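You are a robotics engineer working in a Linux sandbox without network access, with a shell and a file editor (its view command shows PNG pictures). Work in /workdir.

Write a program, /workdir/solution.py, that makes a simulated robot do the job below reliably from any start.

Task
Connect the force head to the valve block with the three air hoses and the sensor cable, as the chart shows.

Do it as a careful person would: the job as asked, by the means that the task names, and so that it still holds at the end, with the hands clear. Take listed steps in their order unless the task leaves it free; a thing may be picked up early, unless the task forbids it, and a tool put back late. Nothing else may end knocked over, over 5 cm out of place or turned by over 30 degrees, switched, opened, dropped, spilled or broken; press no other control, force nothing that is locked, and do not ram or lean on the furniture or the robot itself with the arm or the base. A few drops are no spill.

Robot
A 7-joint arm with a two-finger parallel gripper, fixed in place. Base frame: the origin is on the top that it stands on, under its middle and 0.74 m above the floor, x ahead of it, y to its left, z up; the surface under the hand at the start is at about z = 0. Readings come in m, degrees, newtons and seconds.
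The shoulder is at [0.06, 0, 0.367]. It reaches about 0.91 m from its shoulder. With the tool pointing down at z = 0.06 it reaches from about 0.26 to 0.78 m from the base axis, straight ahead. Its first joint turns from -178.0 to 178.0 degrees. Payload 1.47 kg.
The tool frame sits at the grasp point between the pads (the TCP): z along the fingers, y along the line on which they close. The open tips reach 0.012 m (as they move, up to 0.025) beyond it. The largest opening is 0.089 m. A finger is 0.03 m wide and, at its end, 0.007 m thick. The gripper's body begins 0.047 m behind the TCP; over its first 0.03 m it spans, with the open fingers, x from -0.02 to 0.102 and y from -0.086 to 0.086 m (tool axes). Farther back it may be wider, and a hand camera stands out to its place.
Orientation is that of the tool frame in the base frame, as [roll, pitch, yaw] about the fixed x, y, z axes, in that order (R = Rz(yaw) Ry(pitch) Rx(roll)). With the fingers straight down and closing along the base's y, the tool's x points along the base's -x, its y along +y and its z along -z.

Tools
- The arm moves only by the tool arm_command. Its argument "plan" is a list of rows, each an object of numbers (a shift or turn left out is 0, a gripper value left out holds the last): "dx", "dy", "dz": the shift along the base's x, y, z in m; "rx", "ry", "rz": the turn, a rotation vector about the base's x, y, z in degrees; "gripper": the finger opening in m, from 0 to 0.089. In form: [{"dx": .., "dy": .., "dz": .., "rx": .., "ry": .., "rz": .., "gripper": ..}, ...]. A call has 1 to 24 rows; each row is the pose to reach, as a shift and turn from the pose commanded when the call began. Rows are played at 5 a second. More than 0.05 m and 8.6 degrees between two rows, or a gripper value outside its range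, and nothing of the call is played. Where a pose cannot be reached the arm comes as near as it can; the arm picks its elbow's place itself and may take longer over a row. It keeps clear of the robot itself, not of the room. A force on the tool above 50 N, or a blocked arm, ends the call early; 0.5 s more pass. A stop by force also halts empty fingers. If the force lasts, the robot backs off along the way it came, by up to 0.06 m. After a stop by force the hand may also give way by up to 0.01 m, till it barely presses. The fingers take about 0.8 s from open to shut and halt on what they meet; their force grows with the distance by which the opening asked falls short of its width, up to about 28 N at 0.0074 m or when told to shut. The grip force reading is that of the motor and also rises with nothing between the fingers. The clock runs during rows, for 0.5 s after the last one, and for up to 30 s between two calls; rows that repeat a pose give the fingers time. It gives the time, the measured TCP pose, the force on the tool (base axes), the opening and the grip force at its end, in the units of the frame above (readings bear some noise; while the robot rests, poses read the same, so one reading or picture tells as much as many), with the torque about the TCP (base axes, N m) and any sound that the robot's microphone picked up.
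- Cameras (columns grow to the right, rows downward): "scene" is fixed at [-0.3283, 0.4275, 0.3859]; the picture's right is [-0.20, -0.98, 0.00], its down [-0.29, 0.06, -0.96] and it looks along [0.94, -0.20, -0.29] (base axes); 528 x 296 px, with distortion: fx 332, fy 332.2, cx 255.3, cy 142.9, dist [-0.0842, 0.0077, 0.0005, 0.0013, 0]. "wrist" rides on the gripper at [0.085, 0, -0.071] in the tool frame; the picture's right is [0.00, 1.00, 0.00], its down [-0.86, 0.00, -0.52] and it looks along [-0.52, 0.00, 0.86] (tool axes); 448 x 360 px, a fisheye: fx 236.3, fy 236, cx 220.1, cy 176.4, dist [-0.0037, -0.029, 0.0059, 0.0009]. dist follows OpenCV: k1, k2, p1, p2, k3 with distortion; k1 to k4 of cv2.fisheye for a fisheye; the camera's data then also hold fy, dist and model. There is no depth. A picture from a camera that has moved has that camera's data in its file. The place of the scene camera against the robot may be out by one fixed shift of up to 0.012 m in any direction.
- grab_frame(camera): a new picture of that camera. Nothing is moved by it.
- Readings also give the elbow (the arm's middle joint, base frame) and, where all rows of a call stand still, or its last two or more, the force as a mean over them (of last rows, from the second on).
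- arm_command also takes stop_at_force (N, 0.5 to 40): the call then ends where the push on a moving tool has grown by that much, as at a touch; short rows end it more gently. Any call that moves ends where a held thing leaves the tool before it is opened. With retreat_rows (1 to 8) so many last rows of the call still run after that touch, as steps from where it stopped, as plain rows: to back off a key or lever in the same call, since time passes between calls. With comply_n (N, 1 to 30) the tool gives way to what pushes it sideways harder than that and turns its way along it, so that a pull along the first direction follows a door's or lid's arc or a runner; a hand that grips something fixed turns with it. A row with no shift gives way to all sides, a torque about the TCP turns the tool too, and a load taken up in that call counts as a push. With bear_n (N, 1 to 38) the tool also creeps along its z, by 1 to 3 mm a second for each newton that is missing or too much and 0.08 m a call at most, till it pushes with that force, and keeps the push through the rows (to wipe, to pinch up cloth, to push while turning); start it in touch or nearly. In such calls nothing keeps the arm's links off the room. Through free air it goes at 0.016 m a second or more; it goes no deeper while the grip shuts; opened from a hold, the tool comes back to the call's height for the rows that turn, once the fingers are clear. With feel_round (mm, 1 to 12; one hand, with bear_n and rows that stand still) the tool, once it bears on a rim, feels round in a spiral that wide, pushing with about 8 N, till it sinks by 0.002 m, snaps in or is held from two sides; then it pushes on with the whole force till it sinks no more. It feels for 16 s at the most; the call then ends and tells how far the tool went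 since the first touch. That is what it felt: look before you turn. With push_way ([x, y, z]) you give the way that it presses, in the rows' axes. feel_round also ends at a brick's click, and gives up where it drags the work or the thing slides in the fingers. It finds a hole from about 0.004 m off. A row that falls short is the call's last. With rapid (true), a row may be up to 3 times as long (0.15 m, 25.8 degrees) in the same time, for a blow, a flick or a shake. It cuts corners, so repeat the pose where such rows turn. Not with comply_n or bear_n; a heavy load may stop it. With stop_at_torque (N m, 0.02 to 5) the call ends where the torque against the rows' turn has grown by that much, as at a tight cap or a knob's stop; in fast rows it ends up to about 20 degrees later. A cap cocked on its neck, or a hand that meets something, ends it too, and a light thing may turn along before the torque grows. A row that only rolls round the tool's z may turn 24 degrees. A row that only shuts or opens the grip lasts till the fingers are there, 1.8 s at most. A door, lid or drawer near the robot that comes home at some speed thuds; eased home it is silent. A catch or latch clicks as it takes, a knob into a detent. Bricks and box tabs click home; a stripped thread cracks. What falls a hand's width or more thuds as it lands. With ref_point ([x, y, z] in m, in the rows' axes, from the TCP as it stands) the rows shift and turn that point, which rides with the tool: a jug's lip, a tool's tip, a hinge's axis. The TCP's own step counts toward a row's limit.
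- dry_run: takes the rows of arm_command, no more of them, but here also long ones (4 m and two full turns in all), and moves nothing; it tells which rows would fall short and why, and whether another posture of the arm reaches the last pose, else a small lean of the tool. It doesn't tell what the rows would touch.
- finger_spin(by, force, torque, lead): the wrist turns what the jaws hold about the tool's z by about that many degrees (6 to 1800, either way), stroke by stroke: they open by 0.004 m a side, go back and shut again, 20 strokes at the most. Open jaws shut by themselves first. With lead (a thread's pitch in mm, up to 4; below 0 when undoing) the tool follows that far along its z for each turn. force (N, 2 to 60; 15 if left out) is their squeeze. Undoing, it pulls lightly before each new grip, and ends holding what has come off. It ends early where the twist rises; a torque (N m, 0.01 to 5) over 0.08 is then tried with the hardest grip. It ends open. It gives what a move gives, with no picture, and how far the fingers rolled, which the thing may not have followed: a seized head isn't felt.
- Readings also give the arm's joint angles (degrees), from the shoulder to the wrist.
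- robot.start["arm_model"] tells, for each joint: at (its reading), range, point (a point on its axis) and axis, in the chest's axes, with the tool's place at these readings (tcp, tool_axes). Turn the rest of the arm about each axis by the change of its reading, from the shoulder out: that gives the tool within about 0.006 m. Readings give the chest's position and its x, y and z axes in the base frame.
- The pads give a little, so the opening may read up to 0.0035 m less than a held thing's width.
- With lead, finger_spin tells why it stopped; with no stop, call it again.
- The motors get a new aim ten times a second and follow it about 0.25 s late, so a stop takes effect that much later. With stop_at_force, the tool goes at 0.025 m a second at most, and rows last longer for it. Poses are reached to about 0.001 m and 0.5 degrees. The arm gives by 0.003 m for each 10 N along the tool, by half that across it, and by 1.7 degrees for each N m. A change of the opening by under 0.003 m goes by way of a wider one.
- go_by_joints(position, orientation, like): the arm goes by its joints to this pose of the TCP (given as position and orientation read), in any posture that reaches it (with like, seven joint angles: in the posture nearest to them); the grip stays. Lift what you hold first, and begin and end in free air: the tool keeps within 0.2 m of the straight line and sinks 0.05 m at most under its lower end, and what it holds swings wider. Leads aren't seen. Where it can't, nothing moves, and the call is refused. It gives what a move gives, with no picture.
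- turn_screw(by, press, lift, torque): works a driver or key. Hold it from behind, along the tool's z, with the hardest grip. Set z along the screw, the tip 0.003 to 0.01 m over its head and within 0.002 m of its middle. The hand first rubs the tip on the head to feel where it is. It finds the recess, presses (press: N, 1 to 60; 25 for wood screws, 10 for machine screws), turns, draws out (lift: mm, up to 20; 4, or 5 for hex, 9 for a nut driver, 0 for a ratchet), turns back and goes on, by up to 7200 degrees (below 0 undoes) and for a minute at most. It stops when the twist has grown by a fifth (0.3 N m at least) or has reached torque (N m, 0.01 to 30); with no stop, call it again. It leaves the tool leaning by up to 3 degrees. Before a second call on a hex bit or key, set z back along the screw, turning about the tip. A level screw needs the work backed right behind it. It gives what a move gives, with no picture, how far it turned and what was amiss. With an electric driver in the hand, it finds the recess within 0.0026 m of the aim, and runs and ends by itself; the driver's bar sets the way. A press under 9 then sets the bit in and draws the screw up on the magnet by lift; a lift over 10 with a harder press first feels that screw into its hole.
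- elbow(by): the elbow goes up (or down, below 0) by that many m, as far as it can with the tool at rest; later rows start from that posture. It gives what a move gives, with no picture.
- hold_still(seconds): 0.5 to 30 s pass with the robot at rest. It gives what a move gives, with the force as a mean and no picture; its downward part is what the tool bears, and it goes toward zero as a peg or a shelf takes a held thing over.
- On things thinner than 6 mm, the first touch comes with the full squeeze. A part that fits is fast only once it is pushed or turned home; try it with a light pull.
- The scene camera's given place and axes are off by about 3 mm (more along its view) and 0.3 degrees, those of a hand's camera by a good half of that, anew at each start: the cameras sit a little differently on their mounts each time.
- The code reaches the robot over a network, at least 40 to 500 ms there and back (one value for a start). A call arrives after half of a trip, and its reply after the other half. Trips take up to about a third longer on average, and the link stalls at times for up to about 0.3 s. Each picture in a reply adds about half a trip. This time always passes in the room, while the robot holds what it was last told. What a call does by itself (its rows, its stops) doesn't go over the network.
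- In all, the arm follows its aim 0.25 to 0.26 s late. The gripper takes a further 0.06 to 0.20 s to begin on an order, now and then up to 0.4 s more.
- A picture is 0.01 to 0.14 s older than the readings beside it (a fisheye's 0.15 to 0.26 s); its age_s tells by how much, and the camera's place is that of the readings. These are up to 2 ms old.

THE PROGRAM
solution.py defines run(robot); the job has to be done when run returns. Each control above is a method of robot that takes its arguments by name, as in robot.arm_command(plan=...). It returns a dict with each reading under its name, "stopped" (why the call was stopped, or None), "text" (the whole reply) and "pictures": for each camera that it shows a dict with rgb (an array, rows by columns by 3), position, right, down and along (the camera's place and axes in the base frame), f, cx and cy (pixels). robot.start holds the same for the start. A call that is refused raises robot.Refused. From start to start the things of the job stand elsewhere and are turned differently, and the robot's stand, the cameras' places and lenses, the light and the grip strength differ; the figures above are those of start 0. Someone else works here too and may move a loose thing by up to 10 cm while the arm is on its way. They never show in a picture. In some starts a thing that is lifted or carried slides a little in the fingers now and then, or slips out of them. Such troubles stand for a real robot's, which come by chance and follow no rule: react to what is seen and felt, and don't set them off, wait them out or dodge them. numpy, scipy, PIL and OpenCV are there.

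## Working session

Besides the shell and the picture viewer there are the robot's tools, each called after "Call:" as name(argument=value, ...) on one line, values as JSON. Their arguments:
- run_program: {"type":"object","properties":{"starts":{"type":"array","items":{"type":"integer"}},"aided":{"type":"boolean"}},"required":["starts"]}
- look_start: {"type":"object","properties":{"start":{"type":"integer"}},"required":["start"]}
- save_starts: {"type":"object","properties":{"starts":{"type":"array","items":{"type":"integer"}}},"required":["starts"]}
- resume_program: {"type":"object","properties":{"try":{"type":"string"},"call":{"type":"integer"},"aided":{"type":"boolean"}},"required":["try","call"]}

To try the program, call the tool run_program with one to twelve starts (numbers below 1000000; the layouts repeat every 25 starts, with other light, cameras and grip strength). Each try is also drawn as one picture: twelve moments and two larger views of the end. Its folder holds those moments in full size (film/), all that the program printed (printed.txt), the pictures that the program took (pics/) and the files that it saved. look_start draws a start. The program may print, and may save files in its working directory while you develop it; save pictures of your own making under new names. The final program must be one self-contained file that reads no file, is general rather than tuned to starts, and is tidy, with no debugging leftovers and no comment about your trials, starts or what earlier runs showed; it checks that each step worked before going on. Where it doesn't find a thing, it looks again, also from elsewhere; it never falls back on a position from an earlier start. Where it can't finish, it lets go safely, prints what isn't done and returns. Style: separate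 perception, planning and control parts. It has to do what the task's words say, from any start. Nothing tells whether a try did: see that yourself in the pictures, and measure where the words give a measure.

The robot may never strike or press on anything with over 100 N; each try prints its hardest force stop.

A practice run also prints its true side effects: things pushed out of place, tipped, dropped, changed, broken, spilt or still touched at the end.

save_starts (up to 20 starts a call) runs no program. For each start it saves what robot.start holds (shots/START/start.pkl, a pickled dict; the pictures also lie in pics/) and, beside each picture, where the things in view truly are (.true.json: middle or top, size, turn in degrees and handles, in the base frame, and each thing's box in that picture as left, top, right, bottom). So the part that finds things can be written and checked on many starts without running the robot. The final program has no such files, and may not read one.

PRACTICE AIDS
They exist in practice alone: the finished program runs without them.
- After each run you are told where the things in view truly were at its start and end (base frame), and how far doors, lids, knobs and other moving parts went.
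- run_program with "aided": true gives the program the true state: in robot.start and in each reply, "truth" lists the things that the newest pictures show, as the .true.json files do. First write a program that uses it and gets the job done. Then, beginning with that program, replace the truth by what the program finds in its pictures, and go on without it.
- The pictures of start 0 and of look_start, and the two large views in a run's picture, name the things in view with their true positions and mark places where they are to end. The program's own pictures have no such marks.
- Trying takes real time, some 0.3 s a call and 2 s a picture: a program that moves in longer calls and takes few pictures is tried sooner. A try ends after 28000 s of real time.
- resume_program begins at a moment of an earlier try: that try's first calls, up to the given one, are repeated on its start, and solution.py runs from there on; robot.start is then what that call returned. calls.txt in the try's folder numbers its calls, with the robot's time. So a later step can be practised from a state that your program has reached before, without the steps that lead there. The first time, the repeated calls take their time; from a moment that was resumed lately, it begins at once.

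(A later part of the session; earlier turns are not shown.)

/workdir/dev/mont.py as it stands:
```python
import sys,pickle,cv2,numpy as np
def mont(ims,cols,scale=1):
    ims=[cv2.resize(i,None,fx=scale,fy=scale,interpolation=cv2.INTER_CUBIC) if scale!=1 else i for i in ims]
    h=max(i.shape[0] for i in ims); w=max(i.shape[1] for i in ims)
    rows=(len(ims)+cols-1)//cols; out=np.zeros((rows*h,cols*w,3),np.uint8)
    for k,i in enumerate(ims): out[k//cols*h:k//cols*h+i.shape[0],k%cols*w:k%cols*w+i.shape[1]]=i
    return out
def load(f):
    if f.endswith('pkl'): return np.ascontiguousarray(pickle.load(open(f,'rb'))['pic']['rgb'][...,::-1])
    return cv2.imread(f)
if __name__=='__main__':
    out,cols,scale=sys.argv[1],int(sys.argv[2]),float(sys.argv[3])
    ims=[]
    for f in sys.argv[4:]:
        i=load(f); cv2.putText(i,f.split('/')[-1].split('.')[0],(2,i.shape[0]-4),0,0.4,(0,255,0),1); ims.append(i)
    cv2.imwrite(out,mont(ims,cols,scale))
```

```bash
cd /workdir; cat src/40_arm.py src/50_job.py
```

```text
# ============================================================================
# Control
# ============================================================================

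class Trouble(Exception):
    """A step did not work; the hand has to let go and look again."""


class Arm:
    """Moves the tool between poses and keeps track of the pose last commanded."""

    ROW_SHIFT, ROW_TURN, MOST_ROWS = 0.035, 8.0, 24

    def __init__(self, robot):
        self.robot = robot
        self.reading = robot.start
        self.mount = np.zeros(6)
        self.pose = Pose(np.zeros(3), 0.0)
        self.pose = self.measured

    @property
    def measured(self):
        axes = Rotation.from_euler("xyz", self.reading["orientation"], degrees=True).as_matrix()
        turn = Rotation.from_matrix(axes @ np.diag([-1.0, 1.0, -1.0]))
        heading, roll, pitch = turn.as_euler("ZXY", degrees=True)
        return Pose(np.array(self.reading["position"], float), wrap(heading, self.pose.heading), -pitch, roll)

    @property
    def force(self):
        return np.array(self.reading.get("mean force", self.reading["wrist_force"]), float)

    @property
    def width(self):
        return self.reading["width"]

    def _row(self, pose, opening):
        turn = Rotation.from_matrix(pose.axes @ self.pose.axes.T).as_rotvec(degrees=True)
        row = dict(zip(("dx", "dy", "dz", "rx", "ry", "rz"),
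                       map(float, np.r_[pose.position - self.pose.position, turn])))
        if opening is not None:
            row["gripper"] = float(opening)
        return row

    def _steps(self, goals, row_shift):
        steps, last = [], self.pose
        for goal in goals:
            turn = np.linalg.norm([goal.heading - last.heading, goal.tilt - last.tilt,
                                   goal.roll - last.roll])
            count = int(np.ceil(max(np.linalg.norm(goal.position - last.position) / row_shift,
                                    turn / self.ROW_TURN, 1)))
            steps += [last.toward(goal, k / count) for k in range(1, count + 1)]
            last = goal
        return steps

    def _play(self, steps, opening=None, **options):
        """One call.  Returns whether it ran to its end."""
        start, goal = self.pose, steps[-1]
        self.reading = self.robot.arm_command(
            plan=[self._row(step, opening) for step in steps], **options)
        stopped = self.reading["stopped"]
        if "commanded pose now lies on the row's line" in self.reading["text"]:
            line = goal.position - start.position
            share = (self.measured.position - start.position) @ line / max(line @ line, 1e-12)
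            self.pose = start.toward(goal, share)
        elif stopped or "commanded pose is now the measured" in self.reading["text"]:
            self.pose = self.measured
        else:
            self.pose = goal
        return not stopped

    def move(self, *goals, opening=None, rest=0, row_shift=ROW_SHIFT):
        """Go through free air by way of the goals, then stand still for `rest` rows."""
        steps = self._steps(goals, row_shift) + [goals[-1]] * rest
        while steps:
            count = self.MOST_ROWS
            while abs(steps[:count][-1].heading - self.pose.heading) > 170:
                count -= 1
            part, steps = steps[:count], steps[count:]
            if not self._play(part, opening):
                raise Trouble("a move was stopped: " + str(self.reading["stopped"]))
        if np.linalg.norm(self.measured.position - self.pose.position) > 0.012:
            raise Trouble("the arm fell short of a pose")

    def creep(self, goal, force, row_shift=0.005):
        """Go slowly in a straight line till the push grows by `force`; True at a touch."""
        steps = self._steps([goal], row_shift)
        while steps:
            part, steps = steps[:self.MOST_ROWS], steps[self.MOST_ROWS:]
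            if not self._play(part, stop_at_force=force):
                return True
        return False

    def grip(self, opening):
        self._play([self.pose] * 3, opening)
        return self.width

    def push_home(self, way):
        """Feel round for the hole that the held plug stands before, and push it in; True at a click."""
        self._play([self.pose] * 3, bear_n=25, feel_round=6, push_way=way.tolist())
        return any(sound in str(self.reading.get("heard")) for sound in ("snap", "click"))

    def resists(self, way, force=3.0, travel=0.005):
        """Pull gently along `way`; whether the held thing stays where it is."""
        start = self.pose
        for shift in np.arange(0.001, travel + 1e-6, 0.001):
            self._play([start.shifted(shift * way)] * 4)
            if -self.force @ way > force:
                self._play([start] * 2)
                return True
        return False

    def unfold(self, pose):
        """Go to a pose by the joints, elbow up and with the wrist's range around it."""
        bearing = heading_of(pose.position - SHOULDER)
        posture = [bearing, -10, 0, 115, 0, 70, bearing - pose.heading - 180]
        orientation = Rotation.from_matrix(pose.axes).as_euler("xyz", degrees=True)
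        self.reading = self.robot.go_by_joints(position=pose.position.tolist(),
                                               orientation=orientation.tolist(), like=posture)
        self.pose = pose
        if self.reading["stopped"]:
            self.pose = self.measured

    def centre_elbow(self):
        """Undo the elbow's drift to one side, which would shorten the reach toward the base."""
        if abs(self.reading["joint angles"][2]) > 10:
            self.unfold(self.pose)

    def look(self, *route, opening=None):
        """Go by way of the route, come to rest, and take a picture with the hand's camera."""
        if route:
            self.move(*route, opening=opening, rest=3)
        tool = self.measured
        fingers = [tool.position + part @ tool.axes.T for part in hand_parts(self.width)[:4]]
        return View(self.robot.grab_frame(camera="wrist")["pictures"]["wrist"], self.mount, fingers)


class Job:
    """Surveys the bench, then connects one plug after another."""

    ATTEMPTS, ROUNDS = 8, 3

    def __init__(self, robot):
        self.robot = robot
        self.arm = Arm(robot)
        self.bench = None
        self.ports = []
        self.holding = False

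    # ---- Survey ------------------------------------------------------------

    def survey(self):
        arm = self.arm
        arm.move(arm.pose.raised_to(PARK.position[2]), arm.pose.at(PARK.position), opening=WIDE_OPEN)
        arm.unfold(PARK)
        self.bench = self._measure_blocks()
        self.ports = ports_of(self.bench, self._read_wiring())

    def _measure_blocks(self):
        for pose in SEARCH_POSES:
            views = [self.arm.look(pose)]
            blocks = find_blocks(views[0])
            if blocks:
                views += [self.arm.look(pose) for pose in calibration_poses(Bench(blocks))]
                blocks, mount, rings = calibrate(views, blocks)
                if min(rings) >= 8:
                    self.arm.mount = mount
                    return Bench([Block(level(block.centre, SOCKET_HEIGHT), block.inward) for block in blocks])
        raise Trouble("the two blocks were not found")

    def _read_wiring(self):
        for attempt in range(3):
            labels = [read_labels(self.arm.look(label_pose(block, attempt)), block)
                      for block in self.bench.blocks]
            route = chart_route(self.bench, attempt)
            chart = read_chart(self.arm.look(*route))
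            self.arm.move(route[0])
            wiring = match_wiring(chart, labels) if chart and all(labels) else None
            if wiring:
                return wiring
        raise Trouble("the chart could not be read")

    # ---- One block ---------------------------------------------------------

    def fill_block(self, side):
        """Look at the table, do one step, and so on till this block's ports are filled."""
        records = {port: Record() for port in self.open_ports() if port.side == side}
        fruitless = 0
        while ports := [port for port in self.open_ports()
                        if port.side == side and records[port].attempts < self.ATTEMPTS]:
            step = next_step(self._find_ends(ports, fruitless), records)
            if step:
                self._try(step, records[step.port])
            elif (fruitless := fruitless + 1) == 3:
                return

    def _find_ends(self, ports, attempt):
        """Sightings of these ports' loose ends, from as many views as it takes."""
        sightings = {}
        for count, pose in enumerate(table_poses(self.bench, ports[0].side, attempt)):
            unsure = [port for port in ports if port not in sightings or (count < 2 and not sightings[port].end.plug)]
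            if unsure:
                table = TableMap(self._look_from(pose), self.bench)
                for port in unsure:
                    sighting = sight(port, table)
                    if sighting and (sighting.end.plug or port not in sightings):
                        sightings[port] = sighting
        return list(sightings.values())

    def _look_from(self, pose):
        arm = self.arm
        view = arm.look(arm.pose.raised_to(max(arm.pose.position[2], TRAVEL_HEIGHT)), pose, opening=WIDE_OPEN)
        if pose.position[2] > TRAVEL_HEIGHT:
            arm.centre_elbow()
        return view

    def _try(self, step, record):
        record.attempts += 1
        LOG('plan', step.port.colour, step.port.side, step.grasp, step.rest)
        try:
            grasp = self._aim_at(step.grasp, step.port, len(record.failed))
            self._come_down(grasp)
            if step.rest:
                self._relay(step.rest)
                record.laid.append(step.plug_place)
            else:
                self._plug_in(self._take_plug(step.port.colour), step.port)
                self.bench.filled.add(step.port)
        except (Trouble, self.robot.Refused) as trouble:
            print(f"Trouble with {step.port}: {trouble}.")
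            record.failed.append(step.grasp.pose.position)
        self.let_go()

    # ---- One step ----------------------------------------------------------

    def _aim_at(self, grasp, port, failures):
        """Look from above a grip till the hand stands right over it.  Returns the grip as seen."""
        for _ in range(3):
            table = TableMap(self.arm.look(grasp.pose.raised_to(0.15), opening=grasp.opening), self.bench)
            before, grasp = grasp, seen_again(grasp, table, port)
            LOG('seen', grasp, grasp and grasp.crowding(table, table.clutter(port.colour)), self.arm.reading['joint angles'])
            if not grasp:
                raise Trouble("it cannot be taken where it was seen")
            if (np.linalg.norm(grasp.pose.position - before.pose.position) < 0.006
                    and abs(grasp.facing - before.facing) < 12):
                break
        if grasp.crowding(table, table.clutter(port.colour)) > 0.05 + 0.03 * failures:
            raise Trouble("another lead is in the way")
        return grasp

    def _come_down(self, grasp):
        """Set the open fingers on the table, astride the lead."""
        arm, landing = self.arm, grasp.landing
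        arm.move(landing.raised_to(CARRY_HEIGHT), landing.shifted(0.025 * UP))
        if not arm.creep(landing.shifted(0.005 * UP), 5):
            arm.creep(landing.shifted(-0.003 * UP), 3, row_shift=0.0015)
        height = arm.measured.position[2]
        LOG('down', arm.measured.position, arm.force)
        if height > FINGER_REACH + (0.004 if grasp.on_plug else 0.0025):
            raise Trouble("the fingers came down on something")
        arm.move(landing.raised_to(height + 0.0007), rest=1)
        if grasp.run_in and arm.creep(grasp.pose.raised_to(height + 0.0007), 8):
            raise Trouble("the fingers caught on something")

    def _close(self, least, most):
        width = self.arm.grip(0.0)
        LOG('grip', self.arm.measured.position, width)
        self.holding = least < width < most
        if not self.holding:
            raise Trouble("the fingers did not close on it alone")

    def _relay(self, rest):
        """Take the hose, carry it to its resting place and lay it out, plug first."""
        self._close(0.0015, 0.0075)
        beyond = rest.pose.shifted(0.02 * direction(rest.facing))
        self.arm.move(*carry_route(self.bench, self.arm.pose, beyond), row_shift=0.02)
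        self.arm.move(rest.pose.shifted(0.02 * UP), row_shift=0.015)
        self._set_down()

    def _take_plug(self, colour):
        """Close the fingers on the right part of the plug between them.  Returns it as held."""
        arm = self.arm
        view, tool = arm.look(arm.pose), arm.measured
        ahead = direction(tool.heading)
        expected = Plug(colour, level(tool.position, PLUG_RADIUS) + GRIP_STATION * ahead, tool.heading)
        plug = plug_between_fingers(view, expected, on_table=True)
        LOG('astride', (plug.tip - expected.tip) @ ahead * 1000, plug.pitch, plug.score)
        if plug.score < 0.1:
            plug = expected
        slide = (plug.middle - expected.middle) @ ahead
        if abs(slide) > 0.002 and can_take(self.bench, arm.pose.shifted(slide * ahead), PLUG_OPENING, -0.003):
            arm.move(arm.pose.shifted(slide * ahead), row_shift=0.005)
        self._close(0.012, 0.0172)
        held = Plug(colour, np.zeros(3), tool.heading, plug.pitch)
        return replace(held, tip=expected.middle + slide * ahead + BODY_MIDDLE * held.axis)

    def _plug_in(self, plug, port):
        """Carry the held plug to its port, push it home and try whether it holds."""
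        arm, inward, tool = self.arm, direction(port.inward), self.arm.measured
        ready = pose_at_port(port, tool, plug, 0.022)
        arm.move(*carry_route(self.bench, arm.pose, ready), row_shift=0.025)
        view = arm.look(ready)
        expected, tool = carried(plug, tool, arm.measured), arm.measured
        plug = plug_between_fingers(view, expected, on_table=False)
        LOG('held', (plug.tip - expected.tip) * 1000, plug.pitch, plug.heading - expected.heading, plug.score, arm.width, arm.reading['joint angles'])
        if arm.width < 0.012 or plug.score < 0.1:
            raise Trouble("the plug has slipped in the fingers")
        arm.move(pose_at_port(port, tool, plug, 0.012))
        for _ in range(2):
            arm.creep(pose_at_port(port, tool, plug, 0.001), 3, row_shift=0.003)
            clicked = arm.push_home(inward)
            depth = (carried(plug, tool, arm.measured).tip - port.mouth) @ inward
            LOG('pushed', depth, arm.reading.get('heard'), arm.reading.get('the tool went since the first touch'), arm.force, arm.reading['stopped'])
            deep = clicked or depth > NOSE_END - 0.002
            if (deep and arm.resists(-inward)) or arm.creep(arm.pose.shifted(-max(depth + 0.004, 0.004) * inward), 8, 0.002):
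                self.holding = False
                return
        raise Trouble("the plug did not latch")

    def _set_down(self):
        self.arm.creep(self.arm.pose.raised_to(FINGER_REACH + 0.004), 4)
        self.holding = False

    def let_go(self):
        """Set down what the hand still holds, open it and lift it clear."""
        arm = self.arm
        if self.holding and arm.width > 0.001:
            out = max(0.11 - self.bench.n(arm.pose.position), 0) * self.bench.outward
            if not arm.creep(arm.pose.shifted(out), 6):
                self._set_down()
        self.holding = False
        if arm.pose.position[2] < 0.14:
            arm.grip(min(max(arm.width, PLUG_OPENING), WIDE_OPEN))
            try:
                arm.move(arm.pose.raised_to(0.16), row_shift=0.02)
            except Trouble:
                arm.creep(arm.pose.raised_to(0.16).shifted(0.03 * self.bench.outward), 15)

    # ---- The whole job -----------------------------------------------------

    def inspect(self):
        """Look at every plug in its socket, and forget those that no view shows there."""
        for side, block in zip((-1, 1), self.bench.blocks):
            doubtful = {port for port in self.bench.filled if port.side == side}
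            for pose in inspection_poses(block):
                if doubtful:
                    view = self._look_from(pose)
                    doubtful = {port for port in doubtful if not sits_in(view, port)}
            self.bench.filled -= doubtful

    def open_ports(self):
        return [port for port in self.ports if port not in self.bench.filled]

    def work(self):
        """All near ends go in first, so that no lead can be pushed off the table afterward."""
        self.survey()
        for _ in range(self.ROUNDS):
            self.fill_block(-1)
            self.fill_block(1)
            self.inspect()
            if not self.open_ports():
                break
        self.arm.move(self.arm.pose.raised_to(TRAVEL_HEIGHT), table_poses(self.bench, 0)[1])


def run(robot):
    job = Job(robot)
    try:
        job.work()
    except (Trouble, robot.Refused) as trouble:
        print("Stopped:", trouble)
        job.let_go()
    if not job.ports:
        print("Not done: no lead is connected.")
    elif job.open_ports():
        print("Not done:", "; ".join(map(str, job.open_ports())))
    else:
        print("Done: all four leads are connected as the chart shows.")
```

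View /workdir/start0/pics/000_scene.png

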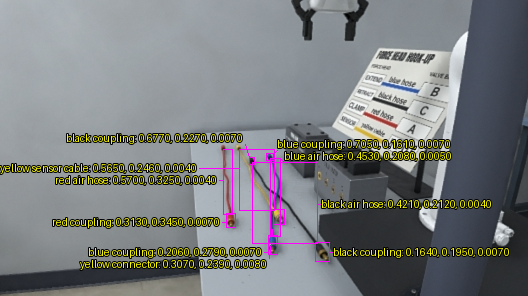

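```bash
cd /workdir; ls runs | tail -30; ls runs/012_start100 | head -20; cat dev/log.py; cat dev/ins.py; cat dev/data.py; cat dev/show.py; nproc
```

```text
002_start1
004_start0
005_start0
006_start0
007_start15
007_start8
008_start10
008_start11
008_start13
008_start14
008_start18
008_start19
008_start23
008_start9
009_start0
010_start0
011_start0
011_start15
011_start8
011_start9
012_start100
012_start108
012_start109
012_start110
012_start111
012_start115
012_start118
012_start123
calls.txt
film
film.png
log.txt
pics
printed.txt
replies.txt
solution.py
v001.pkl
v002.pkl
v003.pkl
v004.pkl
v005.pkl
v006.pkl
v007.pkl
v008.pkl
v009.pkl
v010.pkl
v011.pkl
v012.pkl


import pickle
_STATE = {'robot': None, 'n': 0, 'arm': None}
def _fmt(x):
    if isinstance(x, Grasp): return 'G(%s st%.3f f%.0f r%.0f)' % (_fmt(x.pose), x.station, x.facing, x.run_in*1000)
    if isinstance(x, Pose): return '%.3f %.3f %.3f h%.0f' % (*x.position, x.heading)
    if isinstance(x, Plug): return 'Plug(%s h%.1f s%.2f)' % (_fmt(x.point(0.026)), x.heading, x.score)
    if isinstance(x, (float, np.floating)): return '%.4f' % x if abs(x) < 0.1 else '%.2f' % x
    if isinstance(x, (np.ndarray, list)): return '[' + ' '.join(map(_fmt, x)) + ']'
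    return str(x)
def LOG(*a):
    arm = _STATE['arm']
    open('log.txt', 'a').write('t%.0f v%d ' % (arm.reading['time_s'], _STATE['n']) + ' '.join(map(_fmt, a)) + '\n')
_print = print
def print(*a):
    LOG('!!', *a); _print(*a)
_init = Arm.__init__
def _init2(self, robot):
    _init(self, robot); _STATE['arm'] = self
Arm.__init__ = _init2
_look = Arm.look
def _look2(self, *route, **k):
    v = _look(self, *route, **k); _STATE['n'] += 1
    job = _STATE.get('job'); b = job.bench if job else None
    pickle.dump(dict(mount=self.mount, width=self.width, tool=vars(self.measured), q=self.reading['joint angles'],
                     blocks=b and [vars(x) for x in b.blocks], filled=b and [vars(p) for p in b.filled]), open('v%03d.pkl' % _STATE['n'], 'wb'))
    return v
Arm.look = _look2
_jinit = Job.__init__
def _jinit2(self, robot):
    _jinit(self, robot); _STATE['job'] = self
Job.__init__ = _jinit2
_play0 = Arm._play
def _play2(self, steps, opening=None, **o):
    r = _play0(self, steps, opening, **o)
    open('replies.txt', 'a').write('--- %s %s %s\n%s\n' % (_fmt(steps[-1]), opening, o, self.reading['text']))
    return r
Arm._play = _play2
import sys,re,glob
for run in sys.argv[1:]:
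  for d in sorted(glob.glob('/workdir/runs/'+run.replace('_','_start'))):
    print('==',d[-8:])
    for l in open(d+'/log.txt'):
        w=l.replace('[',' ').replace(']',' ').split()
        if len(w)<4: continue
        if w[2]=='plan': c=w[3][:3]+w[4]; r=re.search(r' r(-?\d+)\)',l).group(1)
        if w[2]=='astride': a=f'{w[1]} x{float(w[3]):.1f} p{w[4]} s{float(w[5]):.2f}'
        if w[2]=='grip': g=w[-1]
        if w[2]=='held': h=f'{w[1]} dz{float(w[5]):.1f} p{w[6]} s{float(w[8]):.2f}'
        if w[2]=='pushed' and (w[4]!='snap' or len(sys.argv)<3 and '*' not in run): print(c,'r'+r,a,'w'+g,'|',h,'| d',w[3],w[4],'z',w[7])
import glob,json,cv2,numpy as np,sys,os,types,re,pickle
sys.path.insert(0,os.path.dirname(__file__))
from mont import mont
np.set_printoptions(precision=4,suppress=True,linewidth=170)
def build():
    src=''.join(open(f).read() for f in sorted(glob.glob('/workdir/src/*.py')))
    open('/workdir/tmp/built.py','w').write(src)
    m=types.ModuleType('S'); sys.modules['S']=m; m.DEBUG=[]; m.LOG=lambda *a:None; exec(compile(src,'/workdir/tmp/built.py','exec'),m.__dict__); return m
S=build()
def pic(f):
    d=json.load(open(f[:-4]+'.json')); d['rgb']=cv2.imread(f)[...,::-1]; return d
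def pics(run): return sorted(glob.glob(f'{run}/pics/*_wrist.png'))[1:]
SURV=sorted(glob.glob('/workdir/runs/00[78]_start*'))
def survey(run):
    c=run+'/cal.pkl'
    F=pics(run)
    if not os.path.exists(c):
        V=[view(f) for f in F[:6]]
        b,m,n=S.calibrate(V,S.find_blocks(V[0])); pickle.dump(([(x.centre,x.inward) for x in b],m),open(c,'wb'))
    b,m=pickle.load(open(c,'rb'))
    return [S.Block(*x) for x in b],m,F
def u8(x,g=150):
    x=np.clip(x*g,0,255).astype(np.uint8)
    return np.ascontiguousarray(x[...,::-1] if x.ndim==3 else np.dstack([x]*3))
def truth(start):
    return json.load(open(f'/workdir/shots/{start}/pics/000_scene.true.json'))['things']
def toolpose(v):
    """tool position/axes from a view's given camera"""
    l=np.radians(S.CAMERA_LEAN)
    C=np.array([[0,1,0],[-np.cos(l),0,-np.sin(l)],[-np.sin(l),0,np.cos(l)]]).T
    A=v.given_axes@C.T
    return v.given_origin-A@S.CAMERA_IN_TOOL,A
def handparts(v,w):
    p,A=toolpose(v); return [p+c@A.T for c in S.hand_parts(w)[:4]]
def drawplug(im,v,p,sc=1,col=(0,255,0)):
    a,b=(v.project(np.array([p.tip,p.point(0.053)]))+.5)*sc-.5
    cv2.line(im,tuple((a*16).astype(int)),tuple((b*16).astype(int)),col,1,cv2.LINE_AA,4); cv2.circle(im,tuple((a*16).astype(int)),32,col,1,cv2.LINE_AA,4)

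def view(f,m=np.zeros(6),w=0.089):
    v=S.View(pic(f),m,[]); v.fingers=handparts(v,w); return v
def drawpath(im,v,P,sc=1,col=(0,255,255)):
    cv2.polylines(im,[(((v.project(P)+.5)*sc-.5)*16).astype(np.int32)],False,col,1,cv2.LINE_AA,4)
def vfile(run,n): return sorted(glob.glob(f'{run}/pics/*_wrist.png'))[n]
def vload(run,n):
    d=pickle.load(open(f'{run}/v{n:03d}.pkl','rb')); v=S.View(pic(vfile(run,n)),d['mount'],[])
    v.tool=S.Pose(**d['tool']); v.fingers=[v.tool.position+c@v.tool.axes.T for c in S.hand_parts(d['width'])[:4]]
    bench=None
    if d['blocks']:
        bench=S.Bench([S.Block(**b) for b in d['blocks']]); bench.filled={S.Port(**p) for p in d['filled']}
    return v,bench
# show.py cols scale run:n,n,n ...
import sys,glob,cv2
sys.path.insert(0,'/workdir/dev')
from mont import mont
ims=[]
for a in sys.argv[3:]:
    r,ns=a.split(':'); run='/workdir/runs/'+r.replace('_','_start'); F=sorted(glob.glob(f'{run}/pics/*_wrist.png'))
    for n in ns.split(','):
        i=cv2.imread(F[int(n)]); cv2.putText(i,f'{r} v{n}',(2,i.shape[0]-4),0,0.45,(0,255,0),1); ims.append(i)
cv2.imwrite('/workdir/tmp/m.png',mont(ims,int(sys.argv[1]),float(sys.argv[2])))
2
```

```bash
cd /workdir; python dev/ins.py '012_*'; grep -n 'feel_round' runs/012_start100/replies.txt | head; awk '/feel_round/{c++} c==1' runs/012_start100/replies.txt | head -60
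```

```text
== start100
yel-1 r60 v16 x2.0 p0 s0.49 w0.0149 | v17 dz0.2 p0 s0.49 | d 0.0116 None z 0.0024
bla1 r0 v42 x-0.7 p6 s0.88 w0.0155 | v43 dz0.5 p0 s0.77 | d 0.0060 None z 0.0056
== start108
bla-1 r0 v22 x0.2 p0 s0.81 w0.0150 | v23 dz1.5 p0 s0.66 | d 0.0083 None z 0.0047
bla1 r0 v42 x-1.6 p6 s0.89 w0.0159 | v43 dz1.4 p0 s0.73 | d 0.0056 None z 0.0065
== start109
bla1 r0 v62 x0.1 p6 s0.88 w0.0155 | v63 dz1.1 p0 s0.75 | d 0.0082 None z 0.0059
== start110
bla-1 r20 v36 x-0.8 p6 s0.89 w0.0149 | v37 dz0.9 p0 s0.70 | d 0.0087 None z 0.0029
blu-1 r0 v42 x1.1 p0 s0.57 w0.0148 | v43 dz-0.3 p0 s0.65 | d 0.0132 None z -0.0012
== start111
yel-1 r50 v19 x-8.9 p0 s0.61 w0.0144 | v20 dz0.0 p0 s0.52 | d 0.0115 None z 0.0031
yel1 r0 v44 x3.4 p0 s0.55 w0.0146 | v45 dz0.2 p0 s0.51 | d 0.0117 None z 0.0042
bla1 r0 v79 x-0.4 p6 s0.89 w0.0145 | v80 dz0.0 p0 s0.72 | d 0.0058 None z 0.0057
yel-1 r0 v104 x2.6 p-12 s0.44 w0.0149 | v105 dz-0.5 p18 s0.53 | d 0.0059 None z -0.0044
yel-1 r0 v104 x2.6 p-12 s0.44 w0.0149 | v105 dz-0.5 p18 s0.53 | d 0.0066 None z -0.0038
== start115
bla-1 r0 v30 x-1.4 p6 s0.90 w0.0148 | v31 dz0.5 p0 s0.71 | d 0.0103 None z 0.0013
bla1 r0 v79 x-1.4 p6 s0.89 w0.0146 | v80 dz0.2 p0 s0.71 | d 0.0077 None z 0.0059
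bla1 r0 v140 x-1.2 p6 s0.88 w0.0162 | v141 dz0.8 p0 s0.75 | d 0.0079 None z 0.0051
== start118
yel-1 r0 v36 x1.9 p0 s0.59 w0.0148 | v37 dz0.4 p0 s0.53 | d 0.0119 None z 0.0052
yel1 r0 v42 x1.9 p0 s0.57 w0.0155 | v43 dz-0.5 p0 s0.56 | d 0.0115 None z 0.0028
== start123
bla-1 r0 v26 x2.0 p0 s0.72 w0.0147 | v27 dz1.4 p0 s0.64 | d 0.0092 None z 0.0061
bla1 r0 v46 x0.3 p6 s0.89 w0.0157 | v47 dz0.1 p0 s0.77 | d 0.0084 None z 0.0042
bla-1 r0 v102 x0.6 p0 s0.75 w0.0150 | v103 dz1.5 p0 s0.60 | d 0.0090 None z 0.0076
315:--- 0.361 0.143 0.073 h-89 None {'bear_n': 25, 'feel_round': 6, 'push_way': [-0.0006591501835021998, -0.9999997827604942, 0.0]}
588:--- 0.403 0.141 0.073 h-90 None {'bear_n': 25, 'feel_round': 6, 'push_way': [-0.0006591501835021998, -0.9999997827604942, 0.0]}
834:--- 0.319 0.142 0.073 h-89 None {'bear_n': 25, 'feel_round': 6, 'push_way': [-0.0006591501835021998, -0.9999997827604942, 0.0]}
1242:--- 0.277 0.142 0.072 h-89 None {'bear_n': 25, 'feel_round': 6, 'push_way': [-0.0006591501835021998, -0.9999997827604942, 0.0]}
1650:--- 0.547 0.142 0.074 h-90 None {'bear_n': 25, 'feel_round': 6, 'push_way': [0.0009209230526789578, -0.9999995759502757, 0.0]}
2085:--- 0.589 0.140 0.074 h-89 None {'bear_n': 25, 'feel_round': 6, 'push_way': [0.0009209230526789578, -0.9999995759502757, 0.0]}
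2332:--- 0.631 0.139 0.074 h-90 None {'bear_n': 25, 'feel_round': 6, 'push_way': [0.0009209230526789578, -0.9999995759502757, 0.0]}
3276:--- 0.674 0.142 0.073 h-91 None {'bear_n': 25, 'feel_round': 6, 'push_way': [0.0009209230526789578, -0.9999995759502757, 0.0]}
4419:--- 0.632 0.143 0.073 h-90 None {'bear_n': 25, 'feel_round': 6, 'push_way': [0.0009209230526789578, -0.9999995759502757, 0.0]}
--- 0.361 0.143 0.073 h-89 None {'bear_n': 25, 'feel_round': 6, 'push_way': [-0.0006591501835021998, -0.9999997827604942, 0.0]}
time_s: 71.0
position: [0.3604, 0.1271, 0.0749]
orientation: [179.5, -3.4, 91.0]
wrist_force: [1.2, 2.4, -0.8]
mean force: [-0.51, 9.34, 0.82]
torque: [-0.04, 0.02, -0.05]
width: 0.0148
finger_force: 28.1
joint angles: [7.5, 11.6, 13.6, 159.0, 2.4, 8.0, -72.6]
elbow: [0.1681, 0.0222, 0.6418]
joints allow a turn about the tool's z of: [300.0, -150.0]
the tool went since the first touch: [-0.0002, -0.0099, 0.0014]
chest position: [-0.0, 0.0001, 0.3672]
chest axes: [[1.0, -0.0001, 0.0], [0.0001, 1.0, 0.0], [0.0, 0.0, 1.0]]
heard: snap
stopped in row 3: it sank and bears again, or is held from two sides; the commanded pose is now the measured one
--- 0.360 0.128 0.075 h-89 None {}
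time_s: 72.4
position: [0.3605, 0.1272, 0.0749]
orientation: [179.5, -3.3, 90.9]
wrist_force: [0.1, -3.1, -0.6]
mean force: [-0.46, -2.02, -0.14]
torque: [-0.13, 0.01, -0.08]
width: 0.0148
finger_force: 27.5
joint angles: [7.8, 11.6, 13.3, 158.9, 2.2, 8.1, -72.2]
elbow: [0.1682, 0.0255, 0.6442]
joints allow a turn about the tool's z of: [300.0, -160.0]
chest position: [-0.0, 0.0001, 0.3672]
chest axes: [[1.0, 0.0, 0.0], [0.0, 1.0, 0.0], [0.0, 0.0, 1.0]]
--- 0.360 0.129 0.075 h-89 None {}
time_s: 73.9
position: [0.3605, 0.1272, 0.0748]
orientation: [179.5, -3.3, 90.8]
wrist_force: [1.3, -4.7, -0.5]
mean force: [1.2, -5.34, -0.23]
torque: [-0.15, 0.0, 0.01]
width: 0.0148
finger_force: 28.0
joint angles: [8.0, 11.6, 13.1, 159.0, 2.0, 8.1, -71.9]
elbow: [0.1682, 0.0255, 0.6442]
joints allow a turn about the tool's z of: [300.0, -160.0]
chest position: [-0.0, 0.0001, 0.3672]
chest axes: [[1.0, 0.0, 0.0], [0.0, 1.0, 0.0], [0.0, 0.0, 1.0]]
--- 0.360 0.127 0.075 h-89 None {}
time_s: 75.0
position: [0.3604, 0.1272, 0.0749]
orientation: [179.5, -3.4, 90.9]
wrist_force: [-0.2, -0.3, -0.2]
torque: [-0.09, 0.01, -0.03]
width: 0.0148
finger_force: 28.1
joint angles: [7.5, 11.6, 13.5, 159.0, 2.3, 8.1, -72.5]
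elbow: [0.1682, 0.0255, 0.6442]
joints allow a turn about the tool's z of: [300.0, -150.0]
chest position: [-0.0, 0.0001, 0.3672]
chest axes: [[1.0, 0.0, 0.0], [0.0, 1.0, 0.0], [0.0, 0.0, 1.0]]
--- 0.360 0.127 0.075 h-89 0.024 {}
time_s: 76.6
```

```bash
cd /workdir; cat runs/012_start100/printed.txt; cat runs/012_start100/log.txt | grep -v option; head -30 runs/012_start100/calls.txt
```

```text
Trouble with the blue lead's plug on the far block: another lead is in the way.
Trouble with the blue lead's plug on the far block: another lead is in the way.
Trouble with the blue lead's plug on the far block: another lead is in the way.
Trouble with the blue lead's plug on the far block: the fingers came down on something.
Trouble with the blue lead's plug on the far block: it cannot be taken where it was seen.
Trouble with the blue lead's plug on the far block: the fingers came down on something.
Trouble with the blue lead's plug on the far block: the fingers came down on something.
Trouble with the blue lead's plug on the far block: the fingers came down on something.
Trouble with the black lead's plug on the far block: another lead is in the way.
Trouble with the black lead's plug on the far block: another lead is in the way.
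Done: all four leads are connected as the chart shows.
t41 v10 plan red -1 G(0.325 0.344 0.025 h-185 st0.035 f-185 r0) None
t48 v11 seen G(0.324 0.344 0.025 h-186 st0.035 f-186 r0) 0.0000 [52.80 11.30 -0.50 136.30 0.10 32.40 57.20]
t54 v11 down [0.32 0.34 0.0252] [-0.10 -0.20 -0.40]
t56 v12 astride 1.39 0 0.41
t58 v12 grip [0.32 0.34 0.0262] 0.0148
t64 v13 held [0.33 -0.21 0.27] 0 -0.89 0.44 0.0148 [21.20 13.80 5.90 154.40 -6.10 12.10 -57.30]
t71 v13 pushed 0.0134 snap [-0.0002 -0.0099 0.0014] [-0.51 9.34 0.82] stopped in row 3: it sank and bears again, or is held from two sides; the commanded pose is now the measured one
t83 v14 plan yellow -1 G(0.319 0.239 0.025 h-178 st0.035 f-178 r60) None
t89 v15 seen G(0.317 0.239 0.025 h-176 st0.035 f-176 r50) 0.0001 [41.50 -1.40 1.10 153.00 -0.20 28.20 40.50]
t94 v15 down [0.27 0.24 0.0252] [0.30 0.20 0.60]
t99 v16 astride 1.99 0 0.49
t103 v16 grip [0.32 0.24 0.0254] 0.0149
t108 v17 held [0.31 -0.0664 0.17] 0 0.34 0.49 0.0149 [15.60 17.90 8.00 147.20 -8.50 15.00 -58.40]
t116 v17 pushed 0.0116 None [0.0000 -0.0068 0.0024] [-1.07 11.71 0.83] stopped in row 3: it sank and bears again, or is held from two sides; the commanded pose is now the measured one
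t128 v18 plan blue -1 G(0.222 0.290 0.025 h-200 st0.035 f-200 r0) None
t134 v19 seen G(0.221 0.290 0.025 h-201 st0.035 f-201 r0) 0.0000 [44.90 -4.90 16.50 157.00 2.50 27.80 78.80]
t139 v19 down [0.22 0.29 0.0254] [-0.30 0.30 -0.10]
t142 v20 astride 0.74 0 0.56
t144 v20 grip [0.22 0.29 0.0264] 0.0148
t150 v21 held [0.46 -0.48 0.43] 0 -0.87 0.51 0.0148 [28.30 9.80 3.10 161.40 -3.60 8.70 -55.00]
t157 v21 pushed 0.0140 snap [0.0003 -0.0098 0.0012] [-0.87 9.23 0.0400] stopped in row 3: it sank and bears again, or is held from two sides; the commanded pose is now the measured one
t168 v22 plan black -1 G(0.219 0.193 0.025 h-181 st0.077 f-181 r0) G(0.267 0.204 0.025 h-181 st0.077 f-181 r0)
t174 v23 seen G(0.219 0.192 0.025 h-179 st0.077 f-179 r0) 0.0000 [40.00 -22.30 13.70 172.70 10.20 29.50 44.50]
t179 v23 down [0.22 0.19 0.0254] [0.0000 -0.60 -0.30]
t182 v23 grip [0.22 0.19 0.0264] 0.0058
t196 v24 plan black -1 G(0.224 0.206 0.025 h-180 st0.035 f-180 r0) None
t201 v25 seen G(0.224 0.205 0.025 h-182 st0.035 f-182 r0) 0.0000 [41.00 -18.80 13.00 170.10 8.80 28.60 45.40]
t207 v25 down [0.22 0.21 0.0251] [-0.20 -0.60 0.70]
t209 v26 astride 0.15 0 0.81
t212 v26 grip [0.22 0.20 0.0262] 0.0152
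t217 v27 held [0.0649 -1.29 1.28] 0 -0.79 0.73 0.0152 [32.00 6.10 3.70 167.90 -3.00 6.10 -51.50]
t224 v27 pushed 0.0113 snap [0.0004 -0.0102 0.0015] [-1.86 9.67 -0.23] stopped in row 3: it sank and bears again, or is held from two sides; the commanded pose is now the measured one
t237 v28 plan yellow 1 G(0.717 0.267 0.025 h-12 st0.109 f-12 r0) G(0.675 0.279 0.025 h-72 st0.109 f-72 r0)
t243 v29 seen G(0.717 0.267 0.025 h-10 st0.109 f-10 r0) 0.0000 [15.80 64.80 14.40 46.80 -13.90 69.70 -140.60]
t249 v29 down [0.72 0.27 0.0255] [0.10 -1.60 0.10]
t251 v29 grip [0.72 0.27 0.0262] 0.0044
t264 v30 plan yellow 1 G(0.716 0.215 0.025 h-59 st0.035 f-59 r0) None
t269 v31 seen G(0.717 0.215 0.025 h-60 st0.035 f-60 r0) 0.0000 [14.40 57.90 7.00 58.50 -6.30 64.00 -100.10]
t275 v31 down [0.72 0.22 0.0253] [-0.30 0.20 -0.20]
t278 v32 astride 0.61 0 0.59
t280 v32 grip [0.72 0.21 0.0263] 0.0159
t285 v33 held [0.25 -0.19 0.29] 0 -0.28 0.54 0.0157 [15.00 33.40 3.40 117.80 -3.10 28.80 -69.50]
t292 v33 pushed 0.0143 snap [-0.0005 -0.0075 0.0012] [0.0400 8.21 -0.44] stopped in row 3: it sank and bears again, or is held from two sides; the commanded pose is now the measured one
t304 v34 plan red 1 G(0.682 0.348 0.025 h-1 st0.077 f-1 r0) G(0.609 0.313 0.025 h-1 st0.077 f-1 r0)
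t311 v35 seen G(0.682 0.348 0.025 h-1 st0.077 f-1 r0) 0.0000 [20.60 67.90 22.50 42.70 -21.80 72.50 -142.70]
t317 v35 down [0.68 0.35 0.0255] [-0.20 0.30 1.20]
t320 v35 grip [0.68 0.35 0.0262] 0.0057
t334 v36 plan red 1 G(0.694 0.315 0.025 h-18 st0.035 f-18 r0) None
t341 v37 seen G(0.695 0.315 0.025 h-18 st0.035 f-18 r0) 0.0000 [20.20 64.20 14.00 48.00 -13.60 69.10 -130.40]
t347 v37 down [0.70 0.32 0.0253] [0.0000 0.10 1.00]
t349 v38 astride 2.28 0 0.51
t352 v38 grip [0.70 0.31 0.0263] 0.0155
t358 v39 held [0.39 0.13 -0.13] 0 -0.46 0.50 0.0155 [14.70 38.70 2.30 107.90 -2.40 33.30 -71.30]
t364 v39 pushed 0.0141 snap [-0.0002 -0.0103 0.0013] [-0.15 8.63 -0.81] stopped in row 3: it sank and bears again, or is held from two sides; the commanded pose is now the measured one
t374 v40 plan black 1 G(0.659 0.240 0.025 h-25 st0.035 f-25 r0) None
t379 v41 seen G(0.659 0.240 0.025 h-25 st0.035 f-25 r0) 0.0000 [8.10 47.40 19.00 79.70 -16.50 55.60 -124.00]
t385 v41 down [0.66 0.24 0.0255] [0.20 0.70 0.70]
t388 v42 astride -0.66 6 0.88
t390 v42 grip [0.66 0.24 0.0263] 0.0155
t395 v43 held [0.53 -0.48 0.48] 0 -0.13 0.77 0.0155 [6.00 44.10 9.00 98.80 0.0000 35.90 -77.70]
t405 v43 pushed 0.0060 None [-0.0012 -0.0115 0.0056] [-0.59 12.47 0.19] stopped in row 3: it sank and bears again, or is held from two sides; the commanded pose is now the measured one
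t414 v44 plan blue 1 G(0.437 0.247 0.025 h8 st0.333 f-3 r0) G(0.343 0.282 0.025 h23 st0.333 f12 r0)
t420 v45 seen G(0.432 0.248 0.025 h12 st0.338 f0 r0) 0.18 [10.80 14.70 21.90 132.40 -9.80 34.30 -148.30]
t420 v45 !! Trouble with the blue lead's plug on the far block: another lead is in the way.
t425 v46 plan blue 1 G(0.601 0.215 0.025 h-8 st0.165 f-19 r0) G(0.551 0.311 0.025 h-8 st0.165 f-19 r0)
t430 v47 seen G(0.606 0.214 0.025 h-4 st0.170 f-16 r0) 0.14 [6.20 35.40 17.90 100.20 -14.20 46.70 -140.80]
t430 v47 !! Trouble with the blue lead's plug on the far block: another lead is in the way.
t435 v48 plan blue 1 G(0.437 0.247 0.025 h7 st0.333 f-4 r0) G(0.343 0.282 0.025 h22 st0.333 f11 r0)
t442 v49 seen G(0.432 0.247 0.025 h6 st0.338 f0 r0) 0.18 [8.50 15.10 24.20 132.70 -11.10 33.70 -145.70]
t442 v49 !! Trouble with the blue lead's plug on the far block: another lead is in the way.
t446 v50 plan blue 1 G(0.601 0.215 0.025 h-7 st0.165 f-18 r0) G(0.552 0.312 0.025 h-7 st0.165 f-18 r0)
t452 v51 seen G(0.606 0.215 0.025 h-4 st0.170 f-16 r0) 0.13 [4.10 35.80 20.40 100.00 -16.20 47.10 -140.70]
t457 v51 down [0.61 0.21 0.0319] [0.50 -1.20 2.30]
t457 v51 !! Trouble with the blue lead's plug on the far block: the fingers came down on something.
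t464 v52 plan blue 1 G(0.578 0.221 0.025 h-29 st0.189 f-18 r0) G(0.486 0.294 0.025 h-14 st0.189 f-3 r0)
t469 v53 seen None None [8.00 32.00 16.70 105.60 -12.80 44.20 -119.70]
t469 v53 !! Trouble with the blue lead's plug on the far block: it cannot be taken where it was seen.
t473 v54 plan blue 1 G(0.601 0.215 0.025 h-9 st0.165 f-20 r0) G(0.552 0.312 0.025 h-9 st0.165 f-20 r0)
t478 v55 seen G(0.606 0.214 0.025 h-19 st0.170 f-19 r0) 0.11 [4.40 35.90 20.10 100.00 -16.10 47.00 -138.90]
t483 v55 down [0.61 0.21 0.0310] [0.10 -1.70 2.30]
t483 v55 !! Trouble with the blue lead's plug on the far block: the fingers came down on something.
t490 v56 plan blue 1 G(0.523 0.237 0.025 h-25 st0.245 f-14 r0) G(0.385 0.309 0.025 h-10 st0.245 f1 r0)
t495 v57 seen G(0.523 0.237 0.025 h-1 st0.245 f-13 r0) 0.23 [8.10 25.60 19.80 116.80 -13.50 39.60 -118.30]
t499 v57 down [0.52 0.24 0.0312] [-1.00 -0.20 1.20]
t499 v57 !! Trouble with the blue lead's plug on the far block: the fingers came down on something.
t508 v58 plan blue 1 G(0.492 0.242 0.025 h5 st0.277 f-6 r0) G(0.368 0.291 0.025 h20 st0.277 f9 r0)
t513 v59 seen G(0.491 0.243 0.025 h3 st0.277 f-9 r0) 0.22 [10.30 21.50 19.20 122.60 -11.50 37.50 -147.40]
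t517 v59 down [0.49 0.24 0.0309] [0.20 -1.20 1.60]
t517 v59 !! Trouble with the blue lead's plug on the far block: the fingers came down on something.
t525 v60 sits red -1 0.51 [-0.11 0.0738 0.0000] [0.73 0.76 0.69]
t525 v60 sits black -1 0.73 [1.13 -0.0828 0.0000] [0.72 0.93 0.78]
t525 v60 sits blue -1 0.58 [0.36 -0.37 0.0000] [0.65 0.85 0.73]
t525 v60 sits yellow -1 0.52 [-0.22 5.10 0.0000] [0.48 0.87 0.65]
t527 v61 sits yellow -1 0.22 [0.25 4.34 0.0000] [0.0000 0.85 0.58]
t531 v62 sits black 1 0.73 [-3.08 11.14 0.0000] [0.71 0.92 0.86]
t531 v62 sits yellow 1 0.46 [-0.87 -0.25 0.0000] [0.42 0.89 0.53]
t531 v62 sits red 1 0.51 [-0.66 0.0183 0.0000] [0.73 0.79 0.63]
t534 v63 sits black 1 0.75 [-3.58 11.36 0.0000] [0.68 0.95 0.88]
t536 v64 sits black 1 0.72 [-4.09 10.79 0.0000] [0.68 0.92 0.87]
t545 v66 plan blue 1 G(0.663 0.180 0.025 h-43 st0.093 f-32 r0) G(0.639 0.216 0.025 h-28 st0.093 f-17 r0)
t551 v67 seen G(0.663 0.181 0.025 h-31 st0.093 f-31 r0) 0.0000 [12.20 42.60 5.80 85.90 -5.00 51.90 -117.70]
t556 v67 down [0.66 0.18 0.0252] [0.50 0.70 0.40]
t559 v67 grip [0.66 0.18 0.0263] 0.0050
t576 v69 plan blue 1 G(0.691 0.190 0.025 h-27 st0.035 f-27 r0) None
t582 v70 seen G(0.692 0.190 0.025 h-27 st0.035 f-27 r0) 0.0000 [13.10 48.80 5.30 74.70 -4.70 56.50 -134.00]
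t588 v70 down [0.69 0.19 0.0253] [0.10 0.30 0.60]
t591 v71 astride 0.55 0 0.65
t593 v71 grip [0.69 0.19 0.0253] 0.0162
t598 v72 held [0.53 0.0098 -0.0060] 0 0.78 0.58 0.0162 [20.30 51.80 -7.00 83.70 7.80 44.80 -79.70]
t605 v72 pushed 0.0148 snap [-0.0005 -0.0101 0.0012] [0.81 7.64 -1.10] stopped in row 3: it sank and bears again, or is held from two sides; the commanded pose is now the measured one
t624 v74 plan black 1 G(0.519 0.242 0.025 h-21 st0.229 f-32 r0) G(0.359 0.339 0.025 h-6 st0.229 f-17 r0)
t629 v75 seen G(0.518 0.253 0.025 h-35 st0.234 f-23 r0) 0.14 [26.10 24.00 1.70 116.80 -0.80 39.30 -130.80]
t631 v76 seen G(0.516 0.252 0.025 h-33 st0.234 f-21 r0) 0.15 [29.00 24.60 -0.20 115.70 0.50 39.80 -116.90]
t631 v76 !! Trouble with the black lead's plug on the far block: another lead is in the way.
t650 v80 plan black 1 G(0.554 0.212 0.025 h-46 st0.173 f-34 r0) G(0.494 0.351 0.025 h-16 st0.173 f-4 r0)
t656 v81 seen G(0.569 0.222 0.025 h-28 st0.178 f-28 r0) 0.30 [28.00 27.00 -5.20 112.30 3.80 41.00 -114.00]
t658 v82 seen G(0.574 0.221 0.025 h-34 st0.183 f-34 r0) 0.26 [24.80 29.70 -1.30 107.60 1.10 42.90 -129.40]
t658 v82 !! Trouble with the black lead's plug on the far block: another lead is in the way.
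t668 v84 plan black 1 G(0.460 0.258 0.025 h-1 st0.277 f-1 r0) G(0.325 0.336 0.025 h14 st0.277 f14 r0)
t675 v85 seen G(0.464 0.263 0.025 h5 st0.282 f5 r0) 0.0537 [18.80 18.00 14.10 126.80 -7.70 35.90 -140.60]
t677 v86 seen G(0.464 0.263 0.025 h4 st0.282 f4 r0) 0.0612 [18.20 19.00 15.00 125.40 -8.50 36.40 -145.20]
t682 v86 down [0.46 0.26 0.0254] [0.70 0.0000 0.50]
t685 v86 grip [0.46 0.26 0.0265] 0.0052
t700 v87 plan black 1 G(0.473 0.273 0.025 h-39 st0.213 f-39 r0) G(0.430 0.355 0.025 h-24 st0.213 f-24 r0)
t705 v88 seen G(0.482 0.276 0.025 h-41 st0.218 f-41 r0) 0.0000 [24.00 21.00 9.60 122.60 -5.70 36.90 -102.90]
t707 v89 seen G(0.481 0.276 0.025 h-42 st0.218 f-42 r0) 0.0001 [24.20 22.10 9.30 120.50 -5.70 37.70 -101.60]
t712 v89 down [0.48 0.28 0.0253] [-0.50 -0.20 0.40]
t715 v89 grip [0.48 0.28 0.0253] 0.0049
t732 v91 plan black 1 G(0.443 0.338 0.025 h-40 st0.197 f-40 r0) G(0.428 0.365 0.025 h-10 st0.197 f-10 r0)
t738 v92 seen G(0.451 0.349 0.025 h-33 st0.197 f-33 r0) 0.0000 [33.70 23.20 8.20 118.70 -5.50 38.50 -94.00]
t740 v93 seen G(0.451 0.349 0.025 h-32 st0.197 f-32 r0) 0.0000 [32.60 25.20 9.70 115.60 -6.80 39.70 -101.00]
t745 v93 down [0.45 0.35 0.0253] [-0.70 0.50 0.40]
t748 v93 grip [0.45 0.35 0.0262] 0.0048
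t761 v94 plan black 1 G(0.500 0.315 0.025 h-67 st0.101 f-67 r0) G(0.511 0.314 0.025 h8 st0.101 f8 r0)
t765 v95 seen G(0.501 0.316 0.025 h-56 st0.101 f-56 r0) 0.0000 [31.30 27.50 4.70 111.60 -3.30 41.10 -75.50]
t771 v95 down [0.50 0.32 0.0255] [-0.90 -0.40 0.80]
t774 v95 grip [0.50 0.32 0.0261] 0.0058
t788 v96 plan black 1 G(0.627 0.269 0.025 h-25 st0.035 f-25 r0) None
t793 v97 seen G(0.627 0.268 0.025 h-24 st0.035 f-24 r0) 0.0000 [14.80 43.20 14.00 86.10 -12.40 52.20 -122.40]
t799 v97 down [0.63 0.27 0.0253] [0.0000 1.30 1.80]
t801 v98 astride 1.24 0 0.83
t804 v98 grip [0.63 0.27 0.0262] 0.0153
t809 v99 held [0.29 -0.31 0.21] 0 0.60 0.75 0.0153 [15.30 44.80 0.80 96.30 -1.00 38.90 -74.00]
t816 v99 pushed 0.0129 snap [-0.0003 -0.0100 0.0015] [-0.34 8.14 -0.27] stopped in row 3: it sank and bears again, or is held from two sides; the commanded pose is now the measured one
t826 v100 sits red -1 0.53 [-0.74 0.19 0.0000] [0.73 0.78 0.68]
t826 v100 sits black -1 0.70 [1.56 0.48 0.0000] [0.71 0.92 0.79]
t826 v100 sits blue -1 0.59 [1.03 0.12 0.0000] [0.65 0.85 0.71]
t826 v100 sits yellow -1 0.47 [-1.72 5.28 0.0000] [0.48 0.86 0.59]
t828 v101 sits yellow -1 0.14 [-1.53 4.00 0.0000] [0.0000 0.82 0.55]
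t831 v102 sits yellow -1 0.49 [-1.82 4.63 0.0000] [0.47 0.87 0.64]
t834 v103 sits black 1 0.84 [-0.73 0.98 0.0000] [0.73 0.97 0.93]
t834 v103 sits yellow 1 0.47 [-0.54 0.30 0.0000] [0.42 0.90 0.54]
t834 v103 sits blue 1 0.60 [-1.41 -0.0208 0.0000] [0.66 0.87 0.70]
t834 v103 sits red 1 0.53 [-0.56 0.48 0.0000] [0.74 0.80 0.63]
t837 v103 !! Done: all four leads are connected as the chart shows.
1 2.4 s arm_command
2 4.6 s go_by_joints
3 7.0 s arm_command
4 7.2 s grab_frame
5 11.1 s arm_command
6 11.2 s grab_frame
7 14.0 s arm_command
8 14.1 s grab_frame
9 17.1 s arm_command
10 17.2 s grab_frame
11 20.0 s arm_command
12 20.1 s grab_frame
13 22.7 s arm_command
14 22.8 s grab_frame
15 26.1 s arm_command
16 26.2 s grab_frame
17 29.2 s arm_command
18 29.3 s grab_frame
19 33.6 s arm_command
20 33.7 s grab_frame
21 36.0 s arm_command
22 39.2 s arm_command
23 39.4 s grab_frame
24 40.7 s go_by_joints
25 48.1 s arm_command
26 48.3 s grab_frame
27 50.2 s arm_command
28 51.7 s arm_command
29 53.5 s arm_command
30 54.5 s arm_command
```

```bash
cd /workdir; awk '$2>100 && $2<118' runs/012_start100/calls.txt; awk '$2>388 && $2<407' runs/012_start100/calls.txt; cat dev/mk.sh; sed -n 560,625p runs/012_start100/replies.txt | grep -v 'chest\|elbow\|joint'
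```

```text
57 101.0 s arm_command
58 102.7 s arm_command
59 106.6 s arm_command
60 108.2 s arm_command
61 108.4 s grab_frame
62 109.8 s arm_command
63 111.3 s arm_command
64 115.7 s arm_command
65 117.2 s arm_command
216 388.1 s grab_frame
217 390.3 s arm_command
218 393.7 s arm_command
219 395.4 s arm_command
220 395.6 s grab_frame
221 397.0 s arm_command
222 398.5 s arm_command
223 405.3 s arm_command
cd /workdir && cat src/*.py dev/log.py > solution.py && python -m pyflakes solution.py 2>/dev/null; python -c "import solution"
--- 0.403 0.152 0.073 h-90 None {}
time_s: 109.8
position: [0.404, 0.1523, 0.0732]
orientation: [179.9, -0.4, 89.9]
wrist_force: [-0.2, 0.8, -0.2]
torque: [-0.02, 0.01, -0.02]
width: 0.0149
finger_force: 28.5
--- 0.403 0.141 0.073 h-90 None {'stop_at_force': 3}
time_s: 111.3
position: [0.403, 0.1417, 0.074]
orientation: [179.9, -0.3, 89.8]
wrist_force: [0.2, -0.1, 0.2]
torque: [0.02, 0.0, 0.03]
width: 0.0149
finger_force: 28.1
--- 0.403 0.141 0.073 h-90 None {'bear_n': 25, 'feel_round': 6, 'push_way': [-0.0006591501835021998, -0.9999997827604942, 0.0]}
time_s: 115.7
position: [0.4031, 0.1269, 0.0766]
orientation: [-179.6, -5.8, 90.1]
wrist_force: [-0.5, 2.1, -0.8]
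mean force: [-1.07, 11.71, 0.83]
torque: [-0.23, -0.04, -0.01]
width: 0.0149
finger_force: 27.8
the tool went since the first touch: [0.0, -0.0068, 0.0024]
stopped in row 3: it sank and bears again, or is held from two sides; the commanded pose is now the measured one
--- 0.403 0.128 0.077 h-90 None {}
time_s: 117.2
position: [0.4031, 0.127, 0.0765]
orientation: [-179.6, -5.8, 90.0]
wrist_force: [1.1, -1.8, -3.2]
mean force: [0.76, -1.0, -3.26]
torque: [-0.28, -0.04, 0.03]
width: 0.0149
finger_force: 27.5
--- 0.403 0.129 0.077 h-90 None {}
time_s: 118.7
position: [0.4031, 0.1273, 0.0765]
orientation: [-179.7, -5.6, 90.0]
wrist_force: [0.6, -3.2, -2.3]
mean force: [0.69, -4.52, -1.59]
torque: [-0.35, -0.03, 0.0]
width: 0.0149
```

```bash
cd /workdir; python dev/show.py 3 1.4 012_100:17,43,62,60,16,42
```

```text
(no output)
```

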